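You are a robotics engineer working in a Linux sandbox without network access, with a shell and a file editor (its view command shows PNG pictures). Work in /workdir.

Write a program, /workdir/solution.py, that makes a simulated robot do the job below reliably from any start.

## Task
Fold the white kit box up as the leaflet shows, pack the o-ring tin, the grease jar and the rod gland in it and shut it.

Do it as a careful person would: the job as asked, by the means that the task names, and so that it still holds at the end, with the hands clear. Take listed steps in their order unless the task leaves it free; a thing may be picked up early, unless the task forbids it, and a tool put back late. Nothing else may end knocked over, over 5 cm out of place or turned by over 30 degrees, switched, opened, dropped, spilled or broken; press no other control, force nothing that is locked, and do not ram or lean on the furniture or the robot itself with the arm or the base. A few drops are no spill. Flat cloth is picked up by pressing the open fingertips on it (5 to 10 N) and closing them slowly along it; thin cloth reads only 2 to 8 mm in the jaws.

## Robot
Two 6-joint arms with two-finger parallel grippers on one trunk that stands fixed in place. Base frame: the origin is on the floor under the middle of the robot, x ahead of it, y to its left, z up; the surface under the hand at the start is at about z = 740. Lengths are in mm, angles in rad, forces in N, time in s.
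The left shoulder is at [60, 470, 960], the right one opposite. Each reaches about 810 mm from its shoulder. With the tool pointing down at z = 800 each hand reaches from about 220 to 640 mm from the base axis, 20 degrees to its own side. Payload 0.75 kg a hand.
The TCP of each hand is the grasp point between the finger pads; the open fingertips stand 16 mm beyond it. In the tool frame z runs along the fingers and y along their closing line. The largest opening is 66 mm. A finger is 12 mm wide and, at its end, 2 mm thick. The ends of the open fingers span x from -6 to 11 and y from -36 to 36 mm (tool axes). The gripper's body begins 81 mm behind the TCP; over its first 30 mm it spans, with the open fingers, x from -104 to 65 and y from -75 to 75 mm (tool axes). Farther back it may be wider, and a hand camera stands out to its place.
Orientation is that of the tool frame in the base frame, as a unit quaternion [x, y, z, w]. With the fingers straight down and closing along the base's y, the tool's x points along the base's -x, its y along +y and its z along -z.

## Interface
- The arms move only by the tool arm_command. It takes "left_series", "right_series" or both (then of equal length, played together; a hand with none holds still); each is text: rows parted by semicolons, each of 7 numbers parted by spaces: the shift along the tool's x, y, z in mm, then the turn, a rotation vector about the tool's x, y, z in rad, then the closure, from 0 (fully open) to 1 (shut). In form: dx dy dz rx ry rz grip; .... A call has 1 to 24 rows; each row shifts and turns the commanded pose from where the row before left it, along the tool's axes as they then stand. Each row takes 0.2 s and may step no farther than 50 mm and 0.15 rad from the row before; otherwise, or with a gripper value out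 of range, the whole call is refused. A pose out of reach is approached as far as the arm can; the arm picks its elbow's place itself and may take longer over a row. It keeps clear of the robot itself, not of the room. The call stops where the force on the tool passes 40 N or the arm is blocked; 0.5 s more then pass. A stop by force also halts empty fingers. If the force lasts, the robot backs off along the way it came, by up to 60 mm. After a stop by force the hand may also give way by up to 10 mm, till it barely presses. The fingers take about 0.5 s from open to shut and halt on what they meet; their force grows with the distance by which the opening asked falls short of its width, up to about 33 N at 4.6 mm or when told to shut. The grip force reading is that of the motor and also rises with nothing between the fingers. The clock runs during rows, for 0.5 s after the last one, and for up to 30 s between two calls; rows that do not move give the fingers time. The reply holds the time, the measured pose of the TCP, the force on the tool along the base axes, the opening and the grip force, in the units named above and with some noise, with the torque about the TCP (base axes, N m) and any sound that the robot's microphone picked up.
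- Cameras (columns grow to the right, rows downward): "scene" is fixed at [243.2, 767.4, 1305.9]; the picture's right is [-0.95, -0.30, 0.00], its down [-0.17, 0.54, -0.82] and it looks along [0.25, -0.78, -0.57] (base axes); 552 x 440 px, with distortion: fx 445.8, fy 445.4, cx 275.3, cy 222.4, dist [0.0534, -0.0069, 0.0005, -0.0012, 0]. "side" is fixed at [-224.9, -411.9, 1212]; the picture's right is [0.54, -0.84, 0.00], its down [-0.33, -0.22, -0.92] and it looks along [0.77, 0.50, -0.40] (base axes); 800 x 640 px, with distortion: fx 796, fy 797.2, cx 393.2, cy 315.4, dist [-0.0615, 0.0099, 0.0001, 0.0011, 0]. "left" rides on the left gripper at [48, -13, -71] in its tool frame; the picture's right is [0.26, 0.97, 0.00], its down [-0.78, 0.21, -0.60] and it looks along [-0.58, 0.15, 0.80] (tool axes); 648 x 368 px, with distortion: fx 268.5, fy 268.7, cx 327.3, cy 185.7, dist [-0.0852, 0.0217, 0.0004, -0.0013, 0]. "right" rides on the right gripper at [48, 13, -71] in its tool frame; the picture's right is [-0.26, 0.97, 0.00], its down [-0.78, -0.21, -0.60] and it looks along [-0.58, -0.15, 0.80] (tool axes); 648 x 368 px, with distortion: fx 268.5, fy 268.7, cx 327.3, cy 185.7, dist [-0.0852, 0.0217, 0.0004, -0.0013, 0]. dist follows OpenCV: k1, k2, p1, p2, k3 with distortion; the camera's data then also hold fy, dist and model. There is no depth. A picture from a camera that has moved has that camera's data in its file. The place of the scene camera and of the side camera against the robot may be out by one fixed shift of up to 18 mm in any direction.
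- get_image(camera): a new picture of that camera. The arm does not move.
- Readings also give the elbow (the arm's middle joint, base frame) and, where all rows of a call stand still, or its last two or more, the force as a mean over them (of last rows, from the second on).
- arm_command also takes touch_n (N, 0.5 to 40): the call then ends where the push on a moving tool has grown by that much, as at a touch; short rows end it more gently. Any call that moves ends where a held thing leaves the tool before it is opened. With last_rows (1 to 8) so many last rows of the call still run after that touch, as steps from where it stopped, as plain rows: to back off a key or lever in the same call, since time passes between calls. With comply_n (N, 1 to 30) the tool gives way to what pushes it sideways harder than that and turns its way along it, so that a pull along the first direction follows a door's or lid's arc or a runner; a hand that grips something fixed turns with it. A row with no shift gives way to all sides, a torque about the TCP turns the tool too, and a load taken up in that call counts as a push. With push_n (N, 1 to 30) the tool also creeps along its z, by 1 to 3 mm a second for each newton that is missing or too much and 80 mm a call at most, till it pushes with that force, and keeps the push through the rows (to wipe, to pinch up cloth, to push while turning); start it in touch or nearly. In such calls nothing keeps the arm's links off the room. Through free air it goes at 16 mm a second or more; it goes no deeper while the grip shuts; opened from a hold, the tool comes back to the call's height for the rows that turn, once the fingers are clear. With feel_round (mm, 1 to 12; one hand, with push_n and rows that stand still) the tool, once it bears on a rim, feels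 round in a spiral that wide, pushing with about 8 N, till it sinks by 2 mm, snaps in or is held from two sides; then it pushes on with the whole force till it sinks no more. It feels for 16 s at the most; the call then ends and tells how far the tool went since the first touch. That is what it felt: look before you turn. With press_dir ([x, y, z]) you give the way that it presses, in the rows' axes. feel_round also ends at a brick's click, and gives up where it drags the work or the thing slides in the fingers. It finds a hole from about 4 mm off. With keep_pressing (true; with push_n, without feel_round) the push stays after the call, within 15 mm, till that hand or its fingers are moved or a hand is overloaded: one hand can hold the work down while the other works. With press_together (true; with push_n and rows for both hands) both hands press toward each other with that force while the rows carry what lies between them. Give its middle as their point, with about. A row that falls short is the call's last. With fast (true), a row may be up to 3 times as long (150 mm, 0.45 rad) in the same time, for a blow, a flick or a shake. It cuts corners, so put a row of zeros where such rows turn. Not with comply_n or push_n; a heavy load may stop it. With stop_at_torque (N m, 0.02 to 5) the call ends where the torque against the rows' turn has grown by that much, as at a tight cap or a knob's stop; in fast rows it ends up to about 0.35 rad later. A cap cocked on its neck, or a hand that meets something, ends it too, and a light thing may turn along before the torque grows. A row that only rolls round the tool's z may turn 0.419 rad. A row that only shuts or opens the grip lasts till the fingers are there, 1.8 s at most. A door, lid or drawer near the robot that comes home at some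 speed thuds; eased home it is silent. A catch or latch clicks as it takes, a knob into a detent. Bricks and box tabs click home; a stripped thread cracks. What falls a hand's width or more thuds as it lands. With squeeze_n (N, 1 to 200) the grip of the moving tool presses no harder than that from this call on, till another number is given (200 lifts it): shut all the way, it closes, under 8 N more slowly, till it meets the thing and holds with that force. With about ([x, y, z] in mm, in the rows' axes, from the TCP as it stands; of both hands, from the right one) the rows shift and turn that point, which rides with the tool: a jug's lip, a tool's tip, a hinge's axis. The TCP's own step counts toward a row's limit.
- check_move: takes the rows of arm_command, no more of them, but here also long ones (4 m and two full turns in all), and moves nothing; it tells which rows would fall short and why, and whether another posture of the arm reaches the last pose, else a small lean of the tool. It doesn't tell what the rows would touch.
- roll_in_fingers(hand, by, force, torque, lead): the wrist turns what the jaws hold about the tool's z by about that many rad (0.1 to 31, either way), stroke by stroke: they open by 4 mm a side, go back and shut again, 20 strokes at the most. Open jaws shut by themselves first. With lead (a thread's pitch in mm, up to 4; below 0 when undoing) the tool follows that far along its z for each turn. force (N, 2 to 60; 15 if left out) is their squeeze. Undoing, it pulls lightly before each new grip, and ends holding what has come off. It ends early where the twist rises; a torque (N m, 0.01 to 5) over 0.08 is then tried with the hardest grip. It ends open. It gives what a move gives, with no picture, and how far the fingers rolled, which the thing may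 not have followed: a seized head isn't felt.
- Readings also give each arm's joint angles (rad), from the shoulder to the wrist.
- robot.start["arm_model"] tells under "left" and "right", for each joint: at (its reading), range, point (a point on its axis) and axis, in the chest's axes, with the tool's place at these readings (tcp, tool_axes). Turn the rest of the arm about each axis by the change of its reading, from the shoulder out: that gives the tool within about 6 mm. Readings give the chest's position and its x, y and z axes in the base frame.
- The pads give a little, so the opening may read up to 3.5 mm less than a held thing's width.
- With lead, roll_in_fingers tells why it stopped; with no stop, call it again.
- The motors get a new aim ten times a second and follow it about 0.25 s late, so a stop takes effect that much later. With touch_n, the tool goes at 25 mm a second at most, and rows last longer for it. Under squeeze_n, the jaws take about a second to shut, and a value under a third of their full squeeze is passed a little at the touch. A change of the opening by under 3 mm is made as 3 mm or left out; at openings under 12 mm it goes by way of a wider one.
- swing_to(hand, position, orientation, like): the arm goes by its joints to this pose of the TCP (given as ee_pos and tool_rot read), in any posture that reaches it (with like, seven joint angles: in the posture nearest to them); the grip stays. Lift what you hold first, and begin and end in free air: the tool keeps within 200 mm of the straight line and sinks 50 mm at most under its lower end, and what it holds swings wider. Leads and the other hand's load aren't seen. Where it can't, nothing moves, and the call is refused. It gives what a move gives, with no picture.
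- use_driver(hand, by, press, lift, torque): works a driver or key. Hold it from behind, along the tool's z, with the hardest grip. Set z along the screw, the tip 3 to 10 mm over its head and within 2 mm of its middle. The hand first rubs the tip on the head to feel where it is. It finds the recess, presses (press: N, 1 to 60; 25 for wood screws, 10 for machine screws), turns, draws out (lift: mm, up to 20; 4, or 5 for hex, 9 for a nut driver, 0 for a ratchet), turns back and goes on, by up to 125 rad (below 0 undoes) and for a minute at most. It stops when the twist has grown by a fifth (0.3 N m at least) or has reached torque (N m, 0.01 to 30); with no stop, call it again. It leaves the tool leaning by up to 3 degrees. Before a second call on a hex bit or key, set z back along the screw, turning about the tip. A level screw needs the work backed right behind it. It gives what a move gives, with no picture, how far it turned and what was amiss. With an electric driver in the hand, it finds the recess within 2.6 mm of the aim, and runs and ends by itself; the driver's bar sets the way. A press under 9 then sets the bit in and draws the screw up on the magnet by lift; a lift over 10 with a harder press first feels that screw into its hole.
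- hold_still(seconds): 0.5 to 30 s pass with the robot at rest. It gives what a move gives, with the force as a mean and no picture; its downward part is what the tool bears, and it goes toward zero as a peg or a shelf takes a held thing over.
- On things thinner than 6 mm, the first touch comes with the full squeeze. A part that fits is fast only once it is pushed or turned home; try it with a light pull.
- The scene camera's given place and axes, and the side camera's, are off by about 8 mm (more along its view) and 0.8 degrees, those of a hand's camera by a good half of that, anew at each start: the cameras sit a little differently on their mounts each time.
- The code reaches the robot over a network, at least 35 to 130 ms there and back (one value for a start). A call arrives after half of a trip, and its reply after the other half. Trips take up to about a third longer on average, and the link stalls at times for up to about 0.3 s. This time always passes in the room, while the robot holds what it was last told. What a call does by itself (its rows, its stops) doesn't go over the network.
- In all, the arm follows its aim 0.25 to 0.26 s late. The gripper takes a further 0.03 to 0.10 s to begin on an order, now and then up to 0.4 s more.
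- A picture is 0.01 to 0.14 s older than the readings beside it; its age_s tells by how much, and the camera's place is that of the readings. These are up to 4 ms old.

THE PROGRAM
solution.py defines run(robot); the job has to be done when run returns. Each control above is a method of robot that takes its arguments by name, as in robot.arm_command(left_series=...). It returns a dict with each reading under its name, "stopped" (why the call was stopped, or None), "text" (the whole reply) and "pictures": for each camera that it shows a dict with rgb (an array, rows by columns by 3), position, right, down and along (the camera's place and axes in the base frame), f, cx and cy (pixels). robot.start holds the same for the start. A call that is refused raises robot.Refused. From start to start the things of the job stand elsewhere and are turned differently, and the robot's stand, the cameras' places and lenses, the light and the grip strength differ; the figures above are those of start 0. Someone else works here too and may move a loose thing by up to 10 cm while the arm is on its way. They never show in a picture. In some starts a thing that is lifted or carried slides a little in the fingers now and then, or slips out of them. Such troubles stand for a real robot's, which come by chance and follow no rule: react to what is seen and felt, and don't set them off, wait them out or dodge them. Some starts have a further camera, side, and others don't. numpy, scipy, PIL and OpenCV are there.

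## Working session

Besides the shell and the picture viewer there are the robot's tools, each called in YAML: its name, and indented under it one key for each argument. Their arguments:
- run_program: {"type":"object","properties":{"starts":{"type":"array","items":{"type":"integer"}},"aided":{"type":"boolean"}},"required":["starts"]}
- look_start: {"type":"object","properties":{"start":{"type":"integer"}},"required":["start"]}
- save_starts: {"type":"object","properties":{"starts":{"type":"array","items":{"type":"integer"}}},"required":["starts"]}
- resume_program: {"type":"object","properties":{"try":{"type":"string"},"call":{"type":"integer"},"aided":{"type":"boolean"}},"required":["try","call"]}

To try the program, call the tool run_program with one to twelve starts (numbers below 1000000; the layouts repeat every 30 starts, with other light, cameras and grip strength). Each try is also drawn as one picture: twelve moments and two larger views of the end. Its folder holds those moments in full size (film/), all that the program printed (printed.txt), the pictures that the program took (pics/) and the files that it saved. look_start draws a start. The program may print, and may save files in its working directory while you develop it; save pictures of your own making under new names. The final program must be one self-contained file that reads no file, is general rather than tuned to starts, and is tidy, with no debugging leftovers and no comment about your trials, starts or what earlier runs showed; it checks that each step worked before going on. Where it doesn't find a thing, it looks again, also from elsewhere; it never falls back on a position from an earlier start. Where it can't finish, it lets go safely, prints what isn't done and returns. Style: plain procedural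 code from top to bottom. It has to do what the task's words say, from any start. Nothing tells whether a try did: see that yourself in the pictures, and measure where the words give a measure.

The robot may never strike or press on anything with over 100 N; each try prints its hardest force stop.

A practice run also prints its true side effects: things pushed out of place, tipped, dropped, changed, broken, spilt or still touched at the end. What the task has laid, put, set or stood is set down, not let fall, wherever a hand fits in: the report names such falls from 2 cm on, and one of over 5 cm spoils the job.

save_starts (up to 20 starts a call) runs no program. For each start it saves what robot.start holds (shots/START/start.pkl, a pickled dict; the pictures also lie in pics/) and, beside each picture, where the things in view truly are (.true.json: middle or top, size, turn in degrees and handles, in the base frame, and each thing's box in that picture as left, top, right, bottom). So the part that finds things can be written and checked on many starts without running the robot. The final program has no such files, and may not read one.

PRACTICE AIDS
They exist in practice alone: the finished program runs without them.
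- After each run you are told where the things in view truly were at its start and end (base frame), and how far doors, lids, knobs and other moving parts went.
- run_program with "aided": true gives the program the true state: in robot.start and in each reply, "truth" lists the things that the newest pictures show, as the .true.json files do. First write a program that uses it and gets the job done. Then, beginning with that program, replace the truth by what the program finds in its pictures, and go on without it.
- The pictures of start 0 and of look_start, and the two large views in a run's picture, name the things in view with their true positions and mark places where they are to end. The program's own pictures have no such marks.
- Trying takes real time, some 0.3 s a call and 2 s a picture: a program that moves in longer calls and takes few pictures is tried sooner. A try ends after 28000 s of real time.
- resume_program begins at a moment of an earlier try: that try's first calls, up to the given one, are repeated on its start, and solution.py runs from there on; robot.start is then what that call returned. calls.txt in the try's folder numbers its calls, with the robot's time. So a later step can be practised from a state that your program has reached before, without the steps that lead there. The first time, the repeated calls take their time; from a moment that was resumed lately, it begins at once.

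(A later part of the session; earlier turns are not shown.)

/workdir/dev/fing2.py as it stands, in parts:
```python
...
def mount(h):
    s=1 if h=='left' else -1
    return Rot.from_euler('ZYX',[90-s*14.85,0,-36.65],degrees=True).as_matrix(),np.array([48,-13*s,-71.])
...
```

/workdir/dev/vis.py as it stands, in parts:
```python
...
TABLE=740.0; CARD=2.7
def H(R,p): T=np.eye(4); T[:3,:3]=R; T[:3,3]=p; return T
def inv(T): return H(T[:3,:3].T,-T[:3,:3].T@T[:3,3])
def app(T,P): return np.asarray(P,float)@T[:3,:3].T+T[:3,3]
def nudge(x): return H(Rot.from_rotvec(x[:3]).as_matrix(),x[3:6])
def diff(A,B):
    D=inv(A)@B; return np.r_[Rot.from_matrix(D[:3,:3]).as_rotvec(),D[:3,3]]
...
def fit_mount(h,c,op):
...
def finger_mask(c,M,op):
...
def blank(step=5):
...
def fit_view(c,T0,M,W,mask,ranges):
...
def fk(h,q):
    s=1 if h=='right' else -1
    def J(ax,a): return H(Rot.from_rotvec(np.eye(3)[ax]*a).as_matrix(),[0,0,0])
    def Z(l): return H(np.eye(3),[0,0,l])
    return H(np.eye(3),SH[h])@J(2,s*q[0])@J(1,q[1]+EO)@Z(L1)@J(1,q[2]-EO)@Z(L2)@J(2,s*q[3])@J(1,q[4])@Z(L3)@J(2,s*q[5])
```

```bash
cd /workdir; cat > dev/core.py <<'E'
import numpy as np, time, os, pickle, cv2
from scipy.spatial.transform import Rotation as Rot
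from scipy.ndimage import map_coordinates
np.set_printoptions(precision=1,suppress=True,linewidth=200)
DOWN=np.array([[-1.,0,0],[0,1,0],[0,0,-1]]); UP=np.array([0,0,1.])
def turn(ax,a): return Rot.from_rotvec(np.asarray(ax,float)*np.radians(a)).as_matrix()
def Rz(a): return turn([0,0,1],a)
def Rx(a): return turn([1,0,0],a)
def Ry(a): return turn([0,1,0],a)
def unit(v): v=np.asarray(v,float); return v/np.linalg.norm(v)
def ori(az,tilt=0,roll=0): return Rz(az)@Ry(-tilt)@Rz(roll)@DOWN
def frame(z,y):
    z=unit(z); y=unit(np.asarray(y,float)-z*np.dot(y,z)); return np.column_stack([np.cross(y,z),y,z])
SH={'left':np.array([60,470,960.]),'right':np.array([60,-470,960.])}
L1,L2,L3,EO=305.9,300.0,199.8,0.1958
HANDS=('left','right')
def ik(h,T):
    w=T[:3,3]-L3*T[:3,2]-SH[h]; phi=np.arctan2(w[1],w[0]); r=np.hypot(w[0],w[1]); d0=np.hypot(r,w[2]); d=min(d0,L1+L2-.1)
    a=np.arctan2(r,w[2])-np.arccos((L1*L1+d*d-L2*L2)/(2*L1*d)); b=np.pi-np.arccos((L1*L1+L2*L2-d*d)/(2*L1*L2))
    M=(Rz(np.degrees(phi))@Ry(np.degrees(a+b))).T@T[:3,:3]
    q4,q5,q6=np.arctan2(M[1,2],M[0,2]),np.arccos(np.clip(M[2,2],-1,1)),np.arctan2(M[2,1],-M[2,0])
    s=1 if h=='right' else -1
    return np.array([s*phi,a-EO,b+EO,s*q4,q5,s*q6]),d0
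E
cat > dev/ctl.py <<'E'
class S: pass
FRIC=np.radians([.15,.95,.35,.15,.2,.15])
def log(*a):
    print(*a,file=S.out,flush=True)
def joints(h): return np.array(S.r[h+'_joint angles'])[[0,1,3,4,5,6]]
def readpose(h): return H(Rot.from_quat(S.r[h+'_tool_rot']).as_matrix(),S.r[h+'_ee_pos'])
def init(robot):
    S.robot=robot; S.r=robot.start; S.cmd={}; S.grip={}; S.log=[]; S.truth={}; S.out=open('log.txt','w'); S.calls=0
    S.goal={}; S.dir={}; S.sag={}; S.mount={}
    S.x=np.zeros(27); S.P=np.diag(np.r_[np.tile([.03,.015,.02,.06,.035,.04,.01,.01,.005,6,6,6],2),.02,4,4]**2)
    for h in HANDS:
        S.cmd[h]=readpose(h); S.grip[h]=0.0; S.dir[h]=np.zeros(6); S.sag[h]=np.radians([0,.7,-.2,0,.15,0])
    note(robot.start)
def note(r):
    for t in r.get('truth') or []: S.truth[t['name'].replace('white kit box ','')]=t
def base(h,x):
    k=12*(h=='right'); return H(np.eye(3),SH[h])@nudge(x[k+6:k+12])@H(np.eye(3),-SH[h]),x[k:k+6]
def tool(h,q=None,x=None):
    B,d=base(h,S.x if x is None else x); return B@fk(h,(joints(h) if q is None else q)+d)
def solve(h,T):
    B,d=base(h,S.x); q,r=ik(h,inv(B)@T); return q-d,r
def boxT(x=None):
    x=S.x if x is None else x; return H(Rz(np.degrees(x[24])),[x[25],x[26],TABLE])
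def txt(rs): return '; '.join(' '.join('%.5f'%v for v in r) for r in rs)
def line(A,B,step=35,rstep=.11):
    rv=Rot.from_matrix(A[:3,:3].T@B[:3,:3]).as_rotvec(); d=B[:3,3]-A[:3,3]
    n=int(max(1,np.ceil(np.linalg.norm(d)/step),np.ceil(np.linalg.norm(rv)/rstep)))
    return [H(A[:3,:3]@Rot.from_rotvec(rv*i/n).as_matrix(),A[:3,3]+d*i/n) for i in range(1,n+1)]
def goal(h): return S.goal.get(h) if h in S.goal else tool(h)
def play(paths,tag='',**kw):
    """paths: hand -> list of (T,g) in true coordinates, one a row"""
    n=max(len(v) for v in paths.values()); cmds={}
    for h,v in paths.items():
        v=v+[v[-1]]*(n-len(v)); q0=solve(h,goal(h))[0]; out=[]
        for T,g in v:
            q,d=solve(h,T)
            if d>590 or abs(q[5])>3 or abs(q[3])>3: log('!! far',h,T[:3,3],d,q*57.3)
            if d>604 or abs(q[5])>3.05: raise RuntimeError('far')
            S.dir[h]=np.clip(S.dir[h]+(q-q0)/np.radians(.15),-1,1); q0=q
            out.append((fk(h,q-S.sag[h]+FRIC*S.dir[h]),g))
        cmds[h]=out; S.goal[h]=v[-1][0]
    rows={h:[] for h in paths}; at=dict(S.cmd)
    for i in range(n):
        k=max(len(line(at[h],cmds[h][i][0],49,.148)) for h in paths)
        for h in paths:
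            A=at[h]; B,g=cmds[h][i]; rv=Rot.from_matrix(A[:3,:3].T@B[:3,:3]).as_rotvec()/k
            for j in range(k): rows[h].append([*((A[:3,:3]@Rot.from_rotvec(rv*j).as_matrix()).T@(B[:3,3]-A[:3,3])/k),*rv,g])
            at[h]=B; S.grip[h]=g
    S.cmd=at; ok=True; S.heard=[]
    for i in range(0,len(rows[h]),24):
        S.r=S.robot.arm_command(**{h+'_series':txt(rows[h][i:i+24]) for h in paths},**kw); S.calls+=1
        extra=[l for l in S.r['text'].split('\n') if not l.startswith(('left_','right_','time_s','chest','left joints','right joints','truth','stops so far'))]
        if extra: log('   >>',extra)
        if S.r['stopped'] or 'out of reach' in S.r['text']:
            ok=False
            for h in paths: show(h,'stopped'); S.cmd[h]=readpose(h); S.goal[h]=tool(h); S.dir[h]*=0
            break
    for h in paths: show(h,tag)
    return ok
def show(h,tag=''):
    T=tool(h); G=goal(h); B=boxT()
    log('#%d'%S.calls,tag,h[0],'t=%.1f'%S.r['time_s'],'box',app(inv(B),T[:3,3]),'err',B[:3,:3].T@(T[:3,3]-G[:3,3]),'dq',(joints(h)-solve(h,G)[0])*57.3,'F',S.r[h+'_wrist_force'],'op',S.r[h+'_opening'],S.r[h+'_grip_force'])
def way(h,Ts,g=None,step=35):
    A=goal(h); out=[]
    for B in Ts:
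        if isinstance(B,tuple): B,g=B
        out+=[(T,S.grip[h] if g is None else g) for T in line(A,B,step)]; A=B
    return out
def move(h,Ts,g=None,step=35,tag='',extra=0,**kw):
    if not isinstance(Ts,list): Ts=[Ts]
    v=way(h,Ts,g,step); return play({h:v+[v[-1]]*extra},tag,**kw)
def jline(h,A,B):
    qa,qb=solve(h,A)[0],solve(h,B)[0]; n=int(max(1,np.ceil(max(abs(qb-qa)/[.07,.07,.09,.11,.11,.12]))))
    return [tool(h,qa+(qb-qa)*i/n) for i in range(1,n+1)]
def learn(h):
    k=abs(S.dir[h])>.99; S.sag[h]+=0.4*k*(joints(h)-solve(h,goal(h))[0])
def travel(h,T,g=None,tag=''):
    g=S.grip[h] if g is None else g
    ok=play({h:[(X,g) for X in jline(h,goal(h),T)]+[(T,g)]},tag)
    if ok: learn(h)
    return ok
def snap(cam,tag=''):
    r=S.robot.get_image(camera=cam); note(r); S.calls+=1
    c=r['pictures'][cam]
    S.log.append(dict(tag=tag,cam=cam,pic=dict(c),truth=r.get('truth'),x=S.x.copy(),mount=dict(S.mount),read={k:v for k,v in S.r.items() if k not in('pictures','truth')}))
    return c
def angles(tag=''):
    b=S.truth['white kit box']
    log('   [%s] #%d'%(tag,S.calls),b['centre'],b['yaw'],b['tilt'],{n:t['now'] for n,t in S.truth.items() if abs(t.get('now',0))>0.5})
def look(tag='',cams=('scene','side')):
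    for c in cams: snap(c,tag)
    angles(tag)
def dump(): pickle.dump(S.log,open('log.pkl','wb'))
def save(name):
    pickle.dump({k:v for k,v in vars(S).items() if k not in('robot','log','out','r') and not k.startswith('__')},open(name+'.pkl','wb')); log('saved',name,'at call',S.calls)
def load(path):
    for k,v in pickle.load(open(path,'rb')).items(): setattr(S,k,v)
def calib_view(h,c,M):
    f=lambda x:inv(boxT(x))@tool(h,None,x)@S.mount[h]
    T0=f(S.x); J=np.array([diff(T0,f(S.x+d))/1e-4 for d in np.eye(len(S.x))*1e-4]).T
    Q=np.diag([.002]*3+[.5]*3)**2; C=J@S.P@J.T+Q; W=np.linalg.inv(C); sg=np.sqrt(C[0,0]+C[1,1])
    mask=finger_mask(c,S.mount[h],S.r[h+'_opening']); best=None
    starts=[np.zeros(6)]+([s*np.linalg.cholesky(C)[:,k]*1.3 for k in range(3) for s in(1,-1)] if sg>.025 else [])
    for d in starts:
        T,A,r,res=fit_view(c,T0@nudge(d),M,W,mask,(30,20,12,8,4,3) if sg>.025 else (12,8,4,3)); sc=(abs(r)<1).sum()
        if best is None or sc>best[0]: best=(sc,T,A,len(r))
    sc,T,A,n=best
    z=diff(T0,T); z=np.linalg.solve(A+W*1e-3,(A+W)@z) if len(starts)==1 else z
    Rm=np.linalg.inv(A+W*1e-3)*2+Q; Sg=J@S.P@J.T+Rm; chi=z@np.linalg.solve(Sg,z)
    log('   calib',h,sc,n,'z',z*[57.3,57.3,57.3,1,1,1],'chi %.1f'%chi)
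    if sc<40 or chi>60: return False
    qg=solve(h,goal(h))[0]
    K=S.P@J.T@np.linalg.inv(Sg); S.x=S.x+K@z; S.P=S.P-K@J@S.P; S.goal[h]=tool(h,qg); return True
def fit_reach(h,p,R,dmax=565):
    p=np.array(p,float)
    while ik(h,H(R,p))[1]>dmax: p=p+unit((SH[h]-p)*[1,1,0])*5
    return H(R,p)
def azim(h,p): return np.degrees(np.arctan2(p[1]-SH[h][1],p[0]-SH[h][0]))
def park(h): return H(ori(0),[330,400 if h=='left' else -400,1000])
def calibrate():
    b=S.truth['white kit box']; S.x[24:27]=np.radians(b['yaw']),*b['centre'][:2]; S.P[24:,24:]=np.diag([.005,.4,.4])**2
    M=blank()
    for h in HANDS:
        S.mount[h],qual=fit_mount(h,S.r['pictures'][h] if S.r.get('pictures') else S.robot.start['pictures'][h],66); log(h,qual)
    for h,s in(('left',1),('right',-1)):
        if h=='right': travel('left',park('left'))
        else: travel('right',park('right'))
        for b,az,tilt,roll in [([-60,0,220],0,0,0),([-40,-40,120],0,10,45),([30,0,110],0,40,110),([0,0,150],0,10,0),([0,30,110],0,35,-110),([-80,0,110],40,30,0),([-60,s*100,130],-20,-10,-30)]:
            p=app(boxT(),b); travel(h,fit_reach(h,p,ori(azim(h,p)+az*s,tilt,s*roll))); calib_view(h,snap(h),M)
    travel('right',park('right'))
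    log(S.x*np.r_[np.tile([57.3]*9+[1]*3,2),57.3,1,1],S.sag['left']*57.3,S.sag['right']*57.3)
def tipat(R,p,side=0,op=0,x=2.8):
    """tool pose (box frame R,p) with a fingertip at p"""
    return boxT()@H(R,np.asarray(p,float)-R@[x,side*op/2,16.07])
def lowtip(R,p,side=0,op=0):
    """as tipat, but p's height is that of the tip's lowest corner"""
    c=np.array([[x,y,0] for x in(-4.9,4.9) for y in((-2.1,2.1) if side==0 else (0,2.1*side))])@R.T
    return tipat(R,np.asarray(p,float)-[0,0,c[:,2].min()],side,op)
E
cat > dev/e3.py <<'E'
def run(robot):
    init(robot)
    try:
        calibrate(); save('cal')
        B=boxT(); yaw=np.degrees(S.x[24])
        # right hand holds the base
        R=ori(azim('right',B[:3,3])-yaw,35,0)
        travel('right',lowtip(R,[-20,-55,100]),1.0); move('right',lowtip(R,[-20,-55,10]),tag='hover')
        move('right',lowtip(R,[-20,-55,-12]),step=8,tag='press')
        # left hand lifts the far side with the inner face of its outer finger
        R=Ry(10)@Rx(-25)@frame([0,0,-1],[1,0,0])
        log(solve('left',lowtip(R,[155,50,0],1,66)))
        travel('left',lowtip(R,[156,50,100],1,66),0.); move('left',lowtip(R,[156,50,10],1,66),tag='hover')
        move('left',lowtip(R,[156,50,-3],1,66),step=5,tag='down'); look('down',('left','scene','side'))
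        move('left',lowtip(R,[145,50,-3],1,66),step=3,tag='in'); look('in',('left','side'))
        for a in(10,20,35,50,70,90):
            r=48; t=np.radians(a)
            move('left',lowtip(R,[96.5+r*np.cos(t),50,r*np.sin(t)],1,66),step=4,tag='a%d'%a); look('a%d'%a,('left','side'))
        move('left',lowtip(R,[130,50,110],1,66)); look('end')
    finally: dump()
E
cat > b.sh <<'E'
#!/bin/bash
cd /workdir; cat dev/core.py dev/vis.py dev/ctl.py "$@" > solution.py; python3 -m py_compile solution.py
E
chmod +x b.sh; ./b.sh dev/e3.py
```

```text
(no output)
```

run_program:
  starts: [14]
  aided: true

```text
start 14: the program ran to its end; ended at 94 s after 66 calls; force stops 0; side effects: kit box is still touched; picture: runs/006_start14/film.png
truly, at the start (base frame, mm): white kit box middle [394.0, 176.0, 741.0], turned 2.0 degrees; o-ring tin middle [342.0, -240.0, 751.0], turned -35.0 degrees; white kit box inside top [394.0, 178.0, 743.0], turned 2.0 degrees; grease jar middle [422.0, -163.0, 752.0], turned 94.0 degrees; rod gland middle [517.0, -145.0, 751.0], turned 100.0 degrees; white kit box front wall middle [397.0, 63.0, 741.0], turned to -0.0 degrees (shut 90.0, open 0.0); white kit box left side middle [271.0, 173.0, 741.0], turned to 0.0 degrees (shut 90.0, open 0.0); white kit box back wall middle [390.0, 289.0, 741.0], turned to -0.0 degrees (shut 90.0, open 0.0); white kit box right side middle [517.0, 180.0, 741.0], turned to 0.0 degrees (shut 90.0, open 0.0); white kit box wall top middle [398.0, 33.0, 741.0], turned to -0.0 degrees (shut 90.0, open 0.0); white kit box left front ear middle [274.0, 60.0, 741.0], turned to -0.0 degrees (shut 90.0, open 0.0); white kit box left back ear middle [267.0, 285.0, 741.0], turned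 to 0.0 degrees (shut 90.0, open 0.0); white kit box inner wall middle [399.0, 4.0, 741.0], turned to -0.0 degrees (shut 90.0, open 0.0); white kit box right front ear middle [520.0, 67.0, 741.0], turned to -0.0 degrees (shut 90.0, open 0.0); white kit box right back ear middle [513.0, 292.0, 741.0], turned to 0.0 degrees (shut 90.0, open 0.0); white kit box lid middle [387.0, 397.0, 741.0], turned to 0.0 degrees (shut 90.0, open 0.0)
truly, at the end (base frame, mm): white kit box middle [393.0, 186.0, 741.0], turned 4.0 degrees; o-ring tin middle [342.0, -240.0, 751.0], turned -35.0 degrees; white kit box inside top [392.0, 188.0, 743.0], turned 4.0 degrees; grease jar middle [422.0, -163.0, 752.0], turned 94.0 degrees; rod gland middle [517.0, -145.0, 751.0], turned 100.0 degrees; white kit box front wall middle [401.0, 73.0, 742.0], turned to 0.0 degrees (shut 90.0, open 0.0); white kit box wall top middle [403.0, 43.0, 742.0], turned to -0.0 degrees (shut 90.0, open 0.0); white kit box left front ear middle [278.0, 65.0, 742.0], turned to 0.0 degrees (shut 90.0, open 0.0); white kit box inner wall middle [405.0, 14.0, 742.0], turned to -0.0 degrees (shut 90.0, open 0.0); white kit box left side middle [270.0, 177.0, 742.0], turned to 0.1 degrees (shut 90.0, open 0.0); white kit box right side middle [515.0, 195.0, 742.0], turned to 0.6 degrees (shut 90.0, open 0.0); white kit box right back ear middle [507.0, 307.0, 742.0], turned to 0.1 degrees (shut 90.0, open 0.0); white kit box right front ear middle [523.0, 83.0, 742.0], turned to 0.0 degrees (shut 90.0, open 0.0); white kit box back wall middle [384.0, 299.0, 741.0], turned to 0.0 degrees (shut 90.0, open 0.0); white kit box left back ear middle [262.0, 289.0, 742.0], turned to 0.0 degrees (shut 90.0, open 0.0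); white kit box right lid wing middle [488.0, 418.0, 742.0], turned to 0.0 degrees (shut 90.0, open 0.0)
truly, parts that move: white kit box front wall turns from 90 (shut) to 0 (open) degrees: -0 at the start, -0 to -0 on the way, 0 at the end; white kit box left side turns from 90 (shut) to 0 (open) degrees: 0 at the start, 0 to 0.1 on the way, 0.1 at the end; white kit box back wall turns from 90 (shut) to 0 (open) degrees: -0 at the start, -0 to -0 on the way, 0 at the end; white kit box right side turns from 90 (shut) to 0 (open) degrees: 0 at the start, 0 to 4.8 on the way, 0.6 at the end; white kit box wall top turns from 90 (shut) to 0 (open) degrees: -0 at the start, -0 to -0 on the way, -0 at the end; white kit box left front ear turns from 90 (shut) to 0 (open) degrees: -0 at the start, -0 to -0 on the way, 0 at the end; white kit box left back ear turns from 90 (shut) to 0 (open) degrees: 0 at the start, 0 to 0 on the way, 0 at the end; white kit box inner wall turns from 90 (shut) to 0 (open) degrees: -0 at the start, -0 to -0 on the way, -0 at the end
```

```bash
cd /workdir; d=$(ls -d runs/*/ | tail -1); cat $d/log.txt
```

```text
left 0.9833333333333333
right 0.9833333333333333
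#1  r t=2.2 box [ -85.7 -573.4  262.7] err [-1.6 -0.   2.7] dq [-0.2 -0.9  0.4  0.4 -0.2 -0.2] F [13.6, 4.4, 3.1] op 66.0 0.0
#2  l t=4.4 box [-61.   -0.  222.3] err [-1.  -0.   2.3] dq [ 0.1 -0.4  0.2  0.  -0.   0.4] F [11.2, -11.2, 1.9] op 66.0 0.0
   calib left 301 301 z [-0.3 -0.4  3.3  7.1 -0.6  1.2] chi 1.3
#4  l t=7.0 box [-39.7 -40.4 121.6] err [ 0.3 -0.4  1.6] dq [ 0.  -0.1 -0.2 -0.1  0.3 -0.1] F [3.1, -2.0, 5.4] op 66.0 0.0
   calib left 159 159 z [ 0.2  0.1  0.1 -0.8 -0.4 -0.3] chi 0.8
#6  l t=10.9 box [ 28.5  -0.3 111.7] err [-1.5 -0.3  1.7] dq [ 0.1 -0.4  0.3  8.2 -0.2 -8.3] F [8.9, -9.2, -4.5] op 66.0 0.1
   calib left 164 165 z [-0.3 -0.3 -0.1  2.6 -2.6 -1.1] chi 4.6
#8  l t=16.0 box [  5.3   6.7 150.7] err [5.3 6.7 0.7] dq [-0.  -0.1  0.1 -3.   0.1  3.2] F [-8.9, 9.6, -0.6] op 66.0 0.0
   calib left 199 201 z [ 0.1 -0.  -0.1 -0.1 -0.3 -0. ] chi 0.7
#10  l t=20.1 box [  0.5  29.6 111.6] err [ 0.5 -0.4  1.6] dq [ 0.  -0.2  0.1 -1.3 -0.3  0.9] F [9.0, -7.9, -5.4] op 66.0 0.2
   calib left 160 160 z [ 0.3 -0.2 -0.1  0.8 -0.4  0.5] chi 3.9
#13  l t=27.4 box [-75.9  -0.8 113.6] err [ 4.1 -0.8  3.6] dq [-0.3 -0.3  0.  -1.7 -0.3  1.5] F [2.1, 0.0, -6.5] op 66.0 0.0
   calib left 219 219 z [-0.1 -0.1  0.2  0.7 -0.6  0.2] chi 1.6
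#15  l t=32.2 box [-58.3 101.1 128.9] err [ 1.7  1.1 -1.1] dq [ 0.1  0.2 -0.  -0.8 -0.2  1.2] F [-9.7, 6.7, -0.1] op 66.0 0.0
   calib left 267 268 z [ 0.4 -0.  -0.1 -0.5  0.8  0.3] chi 6.4
#17  l t=36.7 box [-58.3 227.1 260.5] err [-2.1  1.1  0.5] dq [-0.3 -0.4  0.3  0.3  0.2 -0. ] F [10.0, -4.1, 0.5] op 66.0 0.1
#18  r t=40.3 box [-133.2 -158.2  217.3] err [ 0.9  0.4 -2.7] dq [ 0.1  0.4 -0.2 -0.6 -0.   0.2] F [-9.9, -23.2, -7.2] op 66.0 0.0
   calib right 406 406 z [ 0.5 -1.1  1.  -0.9  2.   1.1] chi 0.5
#20  r t=43.1 box [ -76.7 -116.5  119.8] err [ 3.2 -1.5 -0.2] dq [-0.2  0.3 -0.5 -0.4  0.5 -0.2] F [-2.1, -3.0, 3.6] op 66.0 0.0
   calib right 213 213 z [-0.1 -0.1  0.1 -0.3 -1.1  0.6] chi 1.7
#22  r t=46.0 box [  0.  -49.5 104.9] err [-1.3 -2.6 -5.1] dq [ 0.   0.1  0.5 -0.3  0.3  0.2] F [-6.0, -8.1, 4.0] op 66.0 0.1
   calib right 154 155 z [ 0.3  0.1  0.1  1.   0.5 -0.9] chi 4.2
#24  r t=50.1 box [ -71.8 -125.5  144. ] err [-0.8  1.  -6. ] dq [ 0.2  0.8 -0.4 -0.3  0.   0.5] F [2.4, 5.0, -7.8] op 66.0 0.0
   calib right 310 310 z [ 0.   0.2 -0.  -1.  -0.7 -0.3] chi 2.5
#26  r t=54.2 box [-36.5 -39.7 115.4] err [1.3 0.8 5.4] dq [ 0.1 -0.3 -0.3 -0.7  0.2  0.1] F [-5.5, -11.3, 5.2] op 66.0 0.1
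   calib right 266 266 z [-0.   0.2  0.   0.7 -0.7  1.3] chi 7.3
#29  r t=60.7 box [-102.   -54.2  109.9] err [ 2.   0.8 -0.1] dq [-0.   0.2 -0.3 -0.5 -0.1 -0.1] F [3.2, 9.2, -5.1] op 66.0 0.1
   calib right 244 245 z [ 0.2  0.3 -0.  -0.8 -1.8 -0.4] chi 5.1
#31  r t=64.8 box [-102.8 -179.9  127.9] err [ 0.7 -1.1 -2.1] dq [-0.1  0.   0.4  0.  -0.3 -0.1] F [7.4, 16.0, -3.5] op 66.0 0.0
   calib right 257 261 z [ 0.   0.1  0.  -0.5 -0.4 -0.6] chi 1.7
#33  r t=68.9 box [ -86.6 -570.3  263.3] err [-3.6  3.3  3.3] dq [ 0.1 -1.7  0.9  1.  -0.7 -0.2] F [13.5, 3.7, 5.3] op 66.0 0.0
[  0.3  -0.3   0.7  -2.1   0.1  -2.   -0.3   0.   -0.    2.5  -2.5  -1.8   0.1   0.    0.4   0.4  -0.2   1.6  -0.5  -0.5  -0.    4.6  -0.9   2.7   1.9 394.  176. ] [-0.1  0.   0.1  0.6 -0.  -0.5] [-0.   0.3  0.1 -0.   0.   0. ]
saved cal at call 33
#34  r t=72.9 box [-23.3 -64.5 114.4] err [ 0.1 -3.4 -3.2] dq [-0.1 -0.2  0.9 -0.5 -0.3 -0. ] F [-10.1, -20.5, 2.7] op 0.0 26.0
#35 hover r t=74.0 box [-21.9 -61.8  25.3] err [ 1.5 -0.7 -2.2] dq [-0.1  0.6 -1.  -0.6  1.1  0.3] F [-11.0, -20.6, 6.0] op 0.0 25.5
#36 press r t=75.4 box [-19.1 -54.5  20.9] err [ 4.3  6.5 15.3] dq [ 0.  -0.7 -1.3 -0.7  0.7  0.4] F [-9.0, -16.6, 14.5] op 0.0 25.9
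(array([ 0.3,  0.8,  1.3,  0.6,  1. , -1.5]), np.float64(505.80206841153034))
#37  l t=79.0 box [125.2  54.5 118.7] err [-1.   0.3 -4.9] dq [ 0.1  0.6 -0.2 -0.2  0.2  0.4] F [-16.1, 4.8, 1.1] op 66.0 0.0
#38 hover l t=80.2 box [125.7  52.7  32.7] err [-0.5 -1.5 -1. ] dq [ 0.2  0.4 -0.7 -0.4  0.6  0.5] F [3.7, -0.1, 3.9] op 66.0 0.2
#39 down l t=81.3 box [125.   52.9  23. ] err [-1.2 -1.4  2.4] dq [ 0.2 -0.  -0.6 -0.5  1.   0.7] F [-13.7, 6.6, 11.6] op 65.5 0.0
   [down] #42 [397.0, 183.0, 741.0] 2.0 0 {}
#43 in l t=83.0 box [121.1  55.2  22.5] err [5.8 0.9 1.9] dq [-0.2  0.1 -0.8 -0.5 -0.1  0.1] F [22.1, -4.4, -3.7] op 66.0 0.4
   [in] #45 [396.0, 184.0, 741.0] 2.0 0 {}
#46 a10 l t=84.4 box [117.6  59.1  27.6] err [ 3.6  4.8 -4.3] dq [-0.4  0.5 -0.2 -0.6 -0.6  0.1] F [21.0, -1.9, -9.9] op 66.0 0.4
   [a10] #48 [393.0, 185.0, 741.0] 4.0 0 {'right side': 4.8}
#49 a20 l t=85.8 box [109.8  54.2  35.1] err [-2.  -0.1 -4.9] dq [ 0.2  0.5 -0.  -0.4 -0.1  0.1] F [16.5, -4.5, -7.6] op 66.0 0.0
   [a20] #51 [392.0, 186.0, 741.0] 4.0 0 {'right side': 0.6}
#52 a35 l t=87.3 box [103.6  54.7  45.7] err [-2.5  0.4 -5.5] dq [ 0.2  0.5  0.1 -0.3 -0.1 -0.1] F [15.7, -4.7, -7.9] op 66.0 0.1
   [a35] #54 [392.0, 186.0, 741.0] 4.0 0 {'right side': 0.6}
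#55 a50 l t=88.9 box [96.3 54.8 55.3] err [-1.3  0.5 -5.1] dq [ 0.1  0.7 -0.2 -0.4  0.1  0.1] F [15.8, -4.5, -6.3] op 66.0 0.0
   [a50] #57 [392.0, 186.0, 741.0] 4.0 0 {'right side': 0.6}
#58 a70 l t=90.6 box [82.1 54.1 65.7] err [-1.1 -0.2 -3. ] dq [ 0.1  0.5 -0.3 -0.3  0.3  0.5] F [17.1, -4.5, -5.7] op 66.0 0.1
   [a70] #60 [392.0, 186.0, 741.0] 4.0 0 {'right side': 0.6}
#61 a90 l t=92.3 box [65.9 54.2 68.7] err [-0.8 -0.  -3. ] dq [ 0.1  0.5 -0.3 -0.2  0.3  0.3] F [14.8, -4.5, -5.8] op 66.0 0.0
   [a90] #63 [392.0, 186.0, 741.0] 4.0 0 {'right side': 0.6}
#64  l t=93.7 box [ 97.7  54.2 127.9] err [-2.6 -0.1 -5.8] dq [ 0.3  0.3  0.6 -0.3 -0.5  0.5] F [-0.8, -0.6, -6.9] op 66.0 0.1
   [end] #66 [393.0, 186.0, 741.0] 4.0 0 {'right side': 0.6}
```

```bash
cd /workdir && ls && cat b.sh && wc -l dev/*.py && cat dev/core.py
```

```text
__pycache__
b.sh
dev
geo.py
lib0.py
pics
rect.py
runs
shots
solution.py
start0
tab.py
v
#!/bin/bash
cd /workdir; cat dev/core.py dev/vis.py dev/ctl.py "$@" > solution.py; python3 -m py_compile solution.py
   23 dev/core.py
  138 dev/ctl.py
   17 dev/e1.py
   17 dev/e2.py
   20 dev/e3.py
   61 dev/fing.py
   65 dev/fing2.py
   75 dev/fit0.py
   19 dev/fr.py
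   44 dev/kin.py
   29 dev/kin2.py
   90 dev/lib.py
   13 dev/mont.py
   16 dev/t2.py
   13 dev/t3.py
   14 dev/t4.py
   97 dev/vis.py
  751 total
import numpy as np, time, os, pickle, cv2
from scipy.spatial.transform import Rotation as Rot
from scipy.ndimage import map_coordinates
np.set_printoptions(precision=1,suppress=True,linewidth=200)
DOWN=np.array([[-1.,0,0],[0,1,0],[0,0,-1]]); UP=np.array([0,0,1.])
def turn(ax,a): return Rot.from_rotvec(np.asarray(ax,float)*np.radians(a)).as_matrix()
def Rz(a): return turn([0,0,1],a)
def Rx(a): return turn([1,0,0],a)
def Ry(a): return turn([0,1,0],a)
def unit(v): v=np.asarray(v,float); return v/np.linalg.norm(v)
def ori(az,tilt=0,roll=0): return Rz(az)@Ry(-tilt)@Rz(roll)@DOWN
def frame(z,y):
    z=unit(z); y=unit(np.asarray(y,float)-z*np.dot(y,z)); return np.column_stack([np.cross(y,z),y,z])
SH={'left':np.array([60,470,960.]),'right':np.array([60,-470,960.])}
L1,L2,L3,EO=305.9,300.0,199.8,0.1958
HANDS=('left','right')
def ik(h,T):
    w=T[:3,3]-L3*T[:3,2]-SH[h]; phi=np.arctan2(w[1],w[0]); r=np.hypot(w[0],w[1]); d0=np.hypot(r,w[2]); d=min(d0,L1+L2-.1)
    a=np.arctan2(r,w[2])-np.arccos((L1*L1+d*d-L2*L2)/(2*L1*d)); b=np.pi-np.arccos((L1*L1+L2*L2-d*d)/(2*L1*L2))
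    M=(Rz(np.degrees(phi))@Ry(np.degrees(a+b))).T@T[:3,:3]
    q4,q5,q6=np.arctan2(M[1,2],M[0,2]),np.arccos(np.clip(M[2,2],-1,1)),np.arctan2(M[2,1],-M[2,0])
    s=1 if h=='right' else -1
    return np.array([s*phi,a-EO,b+EO,s*q4,q5,s*q6]),d0
```

```bash
cd /workdir && cat dev/vis.py
```

```text
from scipy.ndimage import map_coordinates
TABLE=740.0; CARD=2.7
def H(R,p): T=np.eye(4); T[:3,:3]=R; T[:3,3]=p; return T
def inv(T): return H(T[:3,:3].T,-T[:3,:3].T@T[:3,3])
def app(T,P): return np.asarray(P,float)@T[:3,:3].T+T[:3,3]
def nudge(x): return H(Rot.from_rotvec(x[:3]).as_matrix(),x[3:6])
def diff(A,B):
    D=inv(A)@B; return np.r_[Rot.from_matrix(D[:3,:3]).as_rotvec(),D[:3,3]]
def given(c):
    U,_,V=np.linalg.svd(np.column_stack([c['right'],c['down'],c['along']])); return H(U@V,c['position'])
def pix(c,Q):
    z=np.maximum(Q[...,2],1e-3); x=Q[...,0]/z;y=Q[...,1]/z
    k1,k2,p1,p2,k3=c['dist'];r=np.minimum(x*x+y*y,3);d=1+k1*r+k2*r*r+k3*r**3
    return np.stack([c['f']*(x*d+2*p1*x*y+p2*(r+2*x*x))+c['cx'],c['fy']*(y*d+p1*(r+2*y*y)+2*p2*x*y)+c['cy']],-1)
def project(c,T,P): return pix(c,app(inv(T),P))
def mount0(h):
    s=1 if h=='left' else -1
    return H(Rot.from_euler('ZYX',[90-s*14.85,0,-36.65],degrees=True).as_matrix(),[48,-13*s,-71.])
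def finger_edges(op):
    P=[];T=[];N=[]; y=op/2
    for s in(1,-1):
        for a,b,n in [((0,y,16.07),(5.6,y,16.07),(0,0,1)),((-2.8,y+.2,14.07),(-16.3,y+3.9,-23.9),(-1,0,0)),((8.3,y+3.36,13.07),(13.4,y+14,-11.9),(1,1,0))]:
            a,b,n=np.array([a,b,n])*[1,s,1]
            for u in np.linspace(0,1,10): P.append(a+(b-a)*u);T.append(unit(b-a));N.append(n)
    return np.array(P),np.array(T),np.array(N,float)
def normals(c,T,P,Tn,N):
    u=project(c,T,P); t=project(c,T,P+Tn*.3)-u; t/=np.linalg.norm(t,axis=1,keepdims=True)+1e-12; n=np.c_[t[:,1],-t[:,0]]
    return u,n*np.sign(((project(c,T,P+N*.3)-u)*n).sum(1))[:,None],t
def gauss_newton(f,x,steps,W,scale,x0=None,its=3):
    x0=np.zeros(len(x)) if x0 is None else x0
    for _ in range(its):
        r=f(x); J=np.array([(f(x+d)-r)/d.sum() for d in np.diag(steps)]).T
        w=1/(1+(r/(2*scale))**2)/scale**2; A=J.T@(J*w[:,None])
        x=x-np.linalg.solve(A+W,J.T@(w*r)+W@(x-x0))
    return x,A,f(x)
def fit_mount(h,c,op):
    g=cv2.GaussianBlur(c['rgb'].astype(np.float32).mean(2),(0,0),0.6); M=finger_edges(op); x=np.zeros(6)
    W=np.diag([1/.005]*3+[1/3.6]*3)**2
    for rg in(30,22,15,8,4,2,2):
        u,n,_=normals(c,mount0(h)@nudge(x),*M); s=np.arange(-rg-2,rg+2.01,.25); X=u[:,None]+n[:,None]*s[None,:,None]
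        pr=map_coordinates(g,[X[...,1],X[...,0]],order=1,mode='nearest'); d=pr[:,12:-4]-pr[:,4:-12]; d[pr[:,:-16]>75]=0
        tg=u+n*s[8:-8][d.argmax(1)][:,None]; ok=d.max(1)>25
        x,A,r=gauss_newton(lambda x:((project(c,mount0(h)@nudge(x),M[0])-tg)*n).sum(1)[ok],x,[1e-4]*3+[.01]*3,W,rg/5)
    return mount0(h)@nudge(x),(abs(r)<0.8).sum()/len(ok)
def finger_mask(c,M,op):
    m=np.zeros(c['rgb'].shape[:2],np.uint8); y=op/2
    for s in(1,-1):
        V=np.array([(x,s*(y+yy),z) for x,yy,z in[(-2.1,0,16),(7.7,0,16),(7.7,2,16),(-2.1,2,16),(-22,5,-40),(19,5,-40),(19,26,-40),(-22,26,-40)]])
        V2=np.array([(x,s*(y+yy),z) for x in(-26,21) for yy,z in[(5,-40),(28,-40),(28,-62),(4,-62)]])
        for U in(V,V2):
            E=np.array([a+(b-a)*u for a in U for b in U for u in(0,.25,.5)])
            cv2.fillConvexPoly(m,cv2.convexHull(np.clip(project(c,M,E),-3000,3000).astype(np.int32)),1)
    return cv2.dilate(m,np.ones((5,5)))>0
HALF=[(0,-198.4),(35,-198.4),None,(38,-201.4),(68,-201.4),None,(71,-198.4),(91.4,-198.4),(94.1,-143),None,(99.5,-143),(138.5,-143),(148,-123),(147.7,-83.3),None,(149.5,-83.3),(149.5,83.3),None,(147.3,83.3),(147,123.5),(137.3,143),(104,143),None,(104.7,150.2),(115.6,159.9),(123.6,171),(130.9,184.5),(136,195.7),(135.3,276.7),(91.5,293.9),None,(85.6,303),(74.7,344.8),(0,344.8)]
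LINES=[((38,-79.7),(68,-79.7),1,3.),((99,-88),(99,-136),1,1.8),((97.7,88),(97.7,136),1,2.),((96.2,-75),(96.2,75),2,5),((0,86.4),(90,86.4),2,5),((103,83.2),(143,83.2),2,5),((103,-82.6),(143,-82.6),2,5),((0,139.4),(85,139.4),2,5),((91,152),(91,288),2,5),((0,300.2),(80,300.2),2,5)]
def blank(step=5):
    P=[];N=[];K=[];I=[]
    segs=[(a,b,0,0) for a,b in zip(HALF,HALF[1:]) if a and b]+LINES
    for s in(1,-1):
        for i,(a,b,k,w) in enumerate(segs):
            a=np.array(a,float);b=np.array(b,float);L=np.linalg.norm(b-a); t=(b-a)/L; n=max(1,int((L-3)/step))
            for u in (np.arange(n)-(n-1)/2)*step+L/2:
                P.append([*((a+t*u)*[s,1]),CARD]);N.append([t[1]*s,-t[0],0]);K.append(k);I.append(i)
    return np.array(P),np.cross([0,0,1],N),np.array(N),np.array(K),np.array(I),segs
def search(c,T,P,Tn,N,K,rg,mask):
    if 'g' not in c: c['g']=cv2.GaussianBlur(c['rgb'].astype(np.float32),(0,0),0.7); c['white']=np.percentile(c['g'][...,2],92)
    g=c['g']; white=c['white']; u,n,t=normals(c,T,P,Tn,N); hh,ww=g.shape[:2]
    s=np.arange(-rg-5,rg+5.01,.5); X=u[:,None]+n[:,None]*s[None,:,None]
    get=lambda im,X,**k:map_coordinates(im,[X[...,1],X[...,0]],order=1,cval=np.nan,**k)
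    pr=np.mean([get(g[...,2],X+t[:,None]*k) for k in(-1.5,0,1.5)],0)/white
    if mask is not None: pr[get(mask.astype(np.float32),X)>0]=np.nan
    at=lambda k:pr[:,10+k:pr.shape[1]-10+k]
    step=np.where(at(-6)>0.72,at(-2)-at(2),0)/0.13
    slit=np.where(np.minimum(at(-10),at(10))>0.72,np.minimum(at(-10),at(10))-(at(-2)+at(0)+at(2))/3,0)/0.13
    lo=(at(-3)+at(-1)+at(1)+at(3))/4
    crease=np.where((lo>0.65)&(abs(at(-10)-at(10))<0.06),(at(-10)+at(-9)+at(9)+at(10))/4-lo,0)/0.03
    d=np.nan_to_num(np.choose(K[:,None],[step,slit,crease])); d[np.isnan(at(-10)+at(10)+at(0))]=0
    k=(d*(1-0.3*(s[10:-10]/rg)**2)).argmax(1); r=np.arange(len(P)); ok=(d[r,k]>1)&(k>0)&(k<d.shape[1]-1)&(app(inv(T),P)[:,2]>20)
    k=np.clip(k,1,d.shape[1]-2)
    k=np.clip(k+np.stack([d[r,k-1],d[r,k],d[r,k+1]]).argmax(0)-1,1,d.shape[1]-2)
    a,b,e=d[r,k-1],d[r,k],d[r,k+1]; ok&=(a>0)&(e>0)
    off=s[10:-10][k]+0.5*np.clip((a-e)/(2*(a-2*b+e)-1e-9),-.5,.5)
    return u+n*off[:,None],n,ok
def fit_view(c,T0,M,W,mask,ranges):
    P,Tn,N,K=M[:4]; x=np.zeros(6)
    for rg in ranges:
        tg,n,ok=search(c,T0@nudge(x),P,Tn,N,K,rg,mask)
        if rg>8: ok&=K<2
        wt=np.where(K==2,0.5,1)[ok]
        x,A,r=gauss_newton(lambda x:((project(c,T0@nudge(x),P[ok])-tg[ok])*n[ok]).sum(1)*wt,x,[1e-4]*3+[.01]*3,W,max(0.6,rg/3),its=2)
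    T=T0@nudge(x); res=np.full(len(P),np.nan); res[ok]=-r/wt/((project(c,T,P+N)-project(c,T,P))*n).sum(1)[ok]
    return T,A,r,res
def fk(h,q):
    s=1 if h=='right' else -1
    def J(ax,a): return H(Rot.from_rotvec(np.eye(3)[ax]*a).as_matrix(),[0,0,0])
    def Z(l): return H(np.eye(3),[0,0,l])
    return H(np.eye(3),SH[h])@J(2,s*q[0])@J(1,q[1]+EO)@Z(L1)@J(1,q[2]-EO)@Z(L2)@J(2,s*q[3])@J(1,q[4])@Z(L3)@J(2,s*q[5])
```

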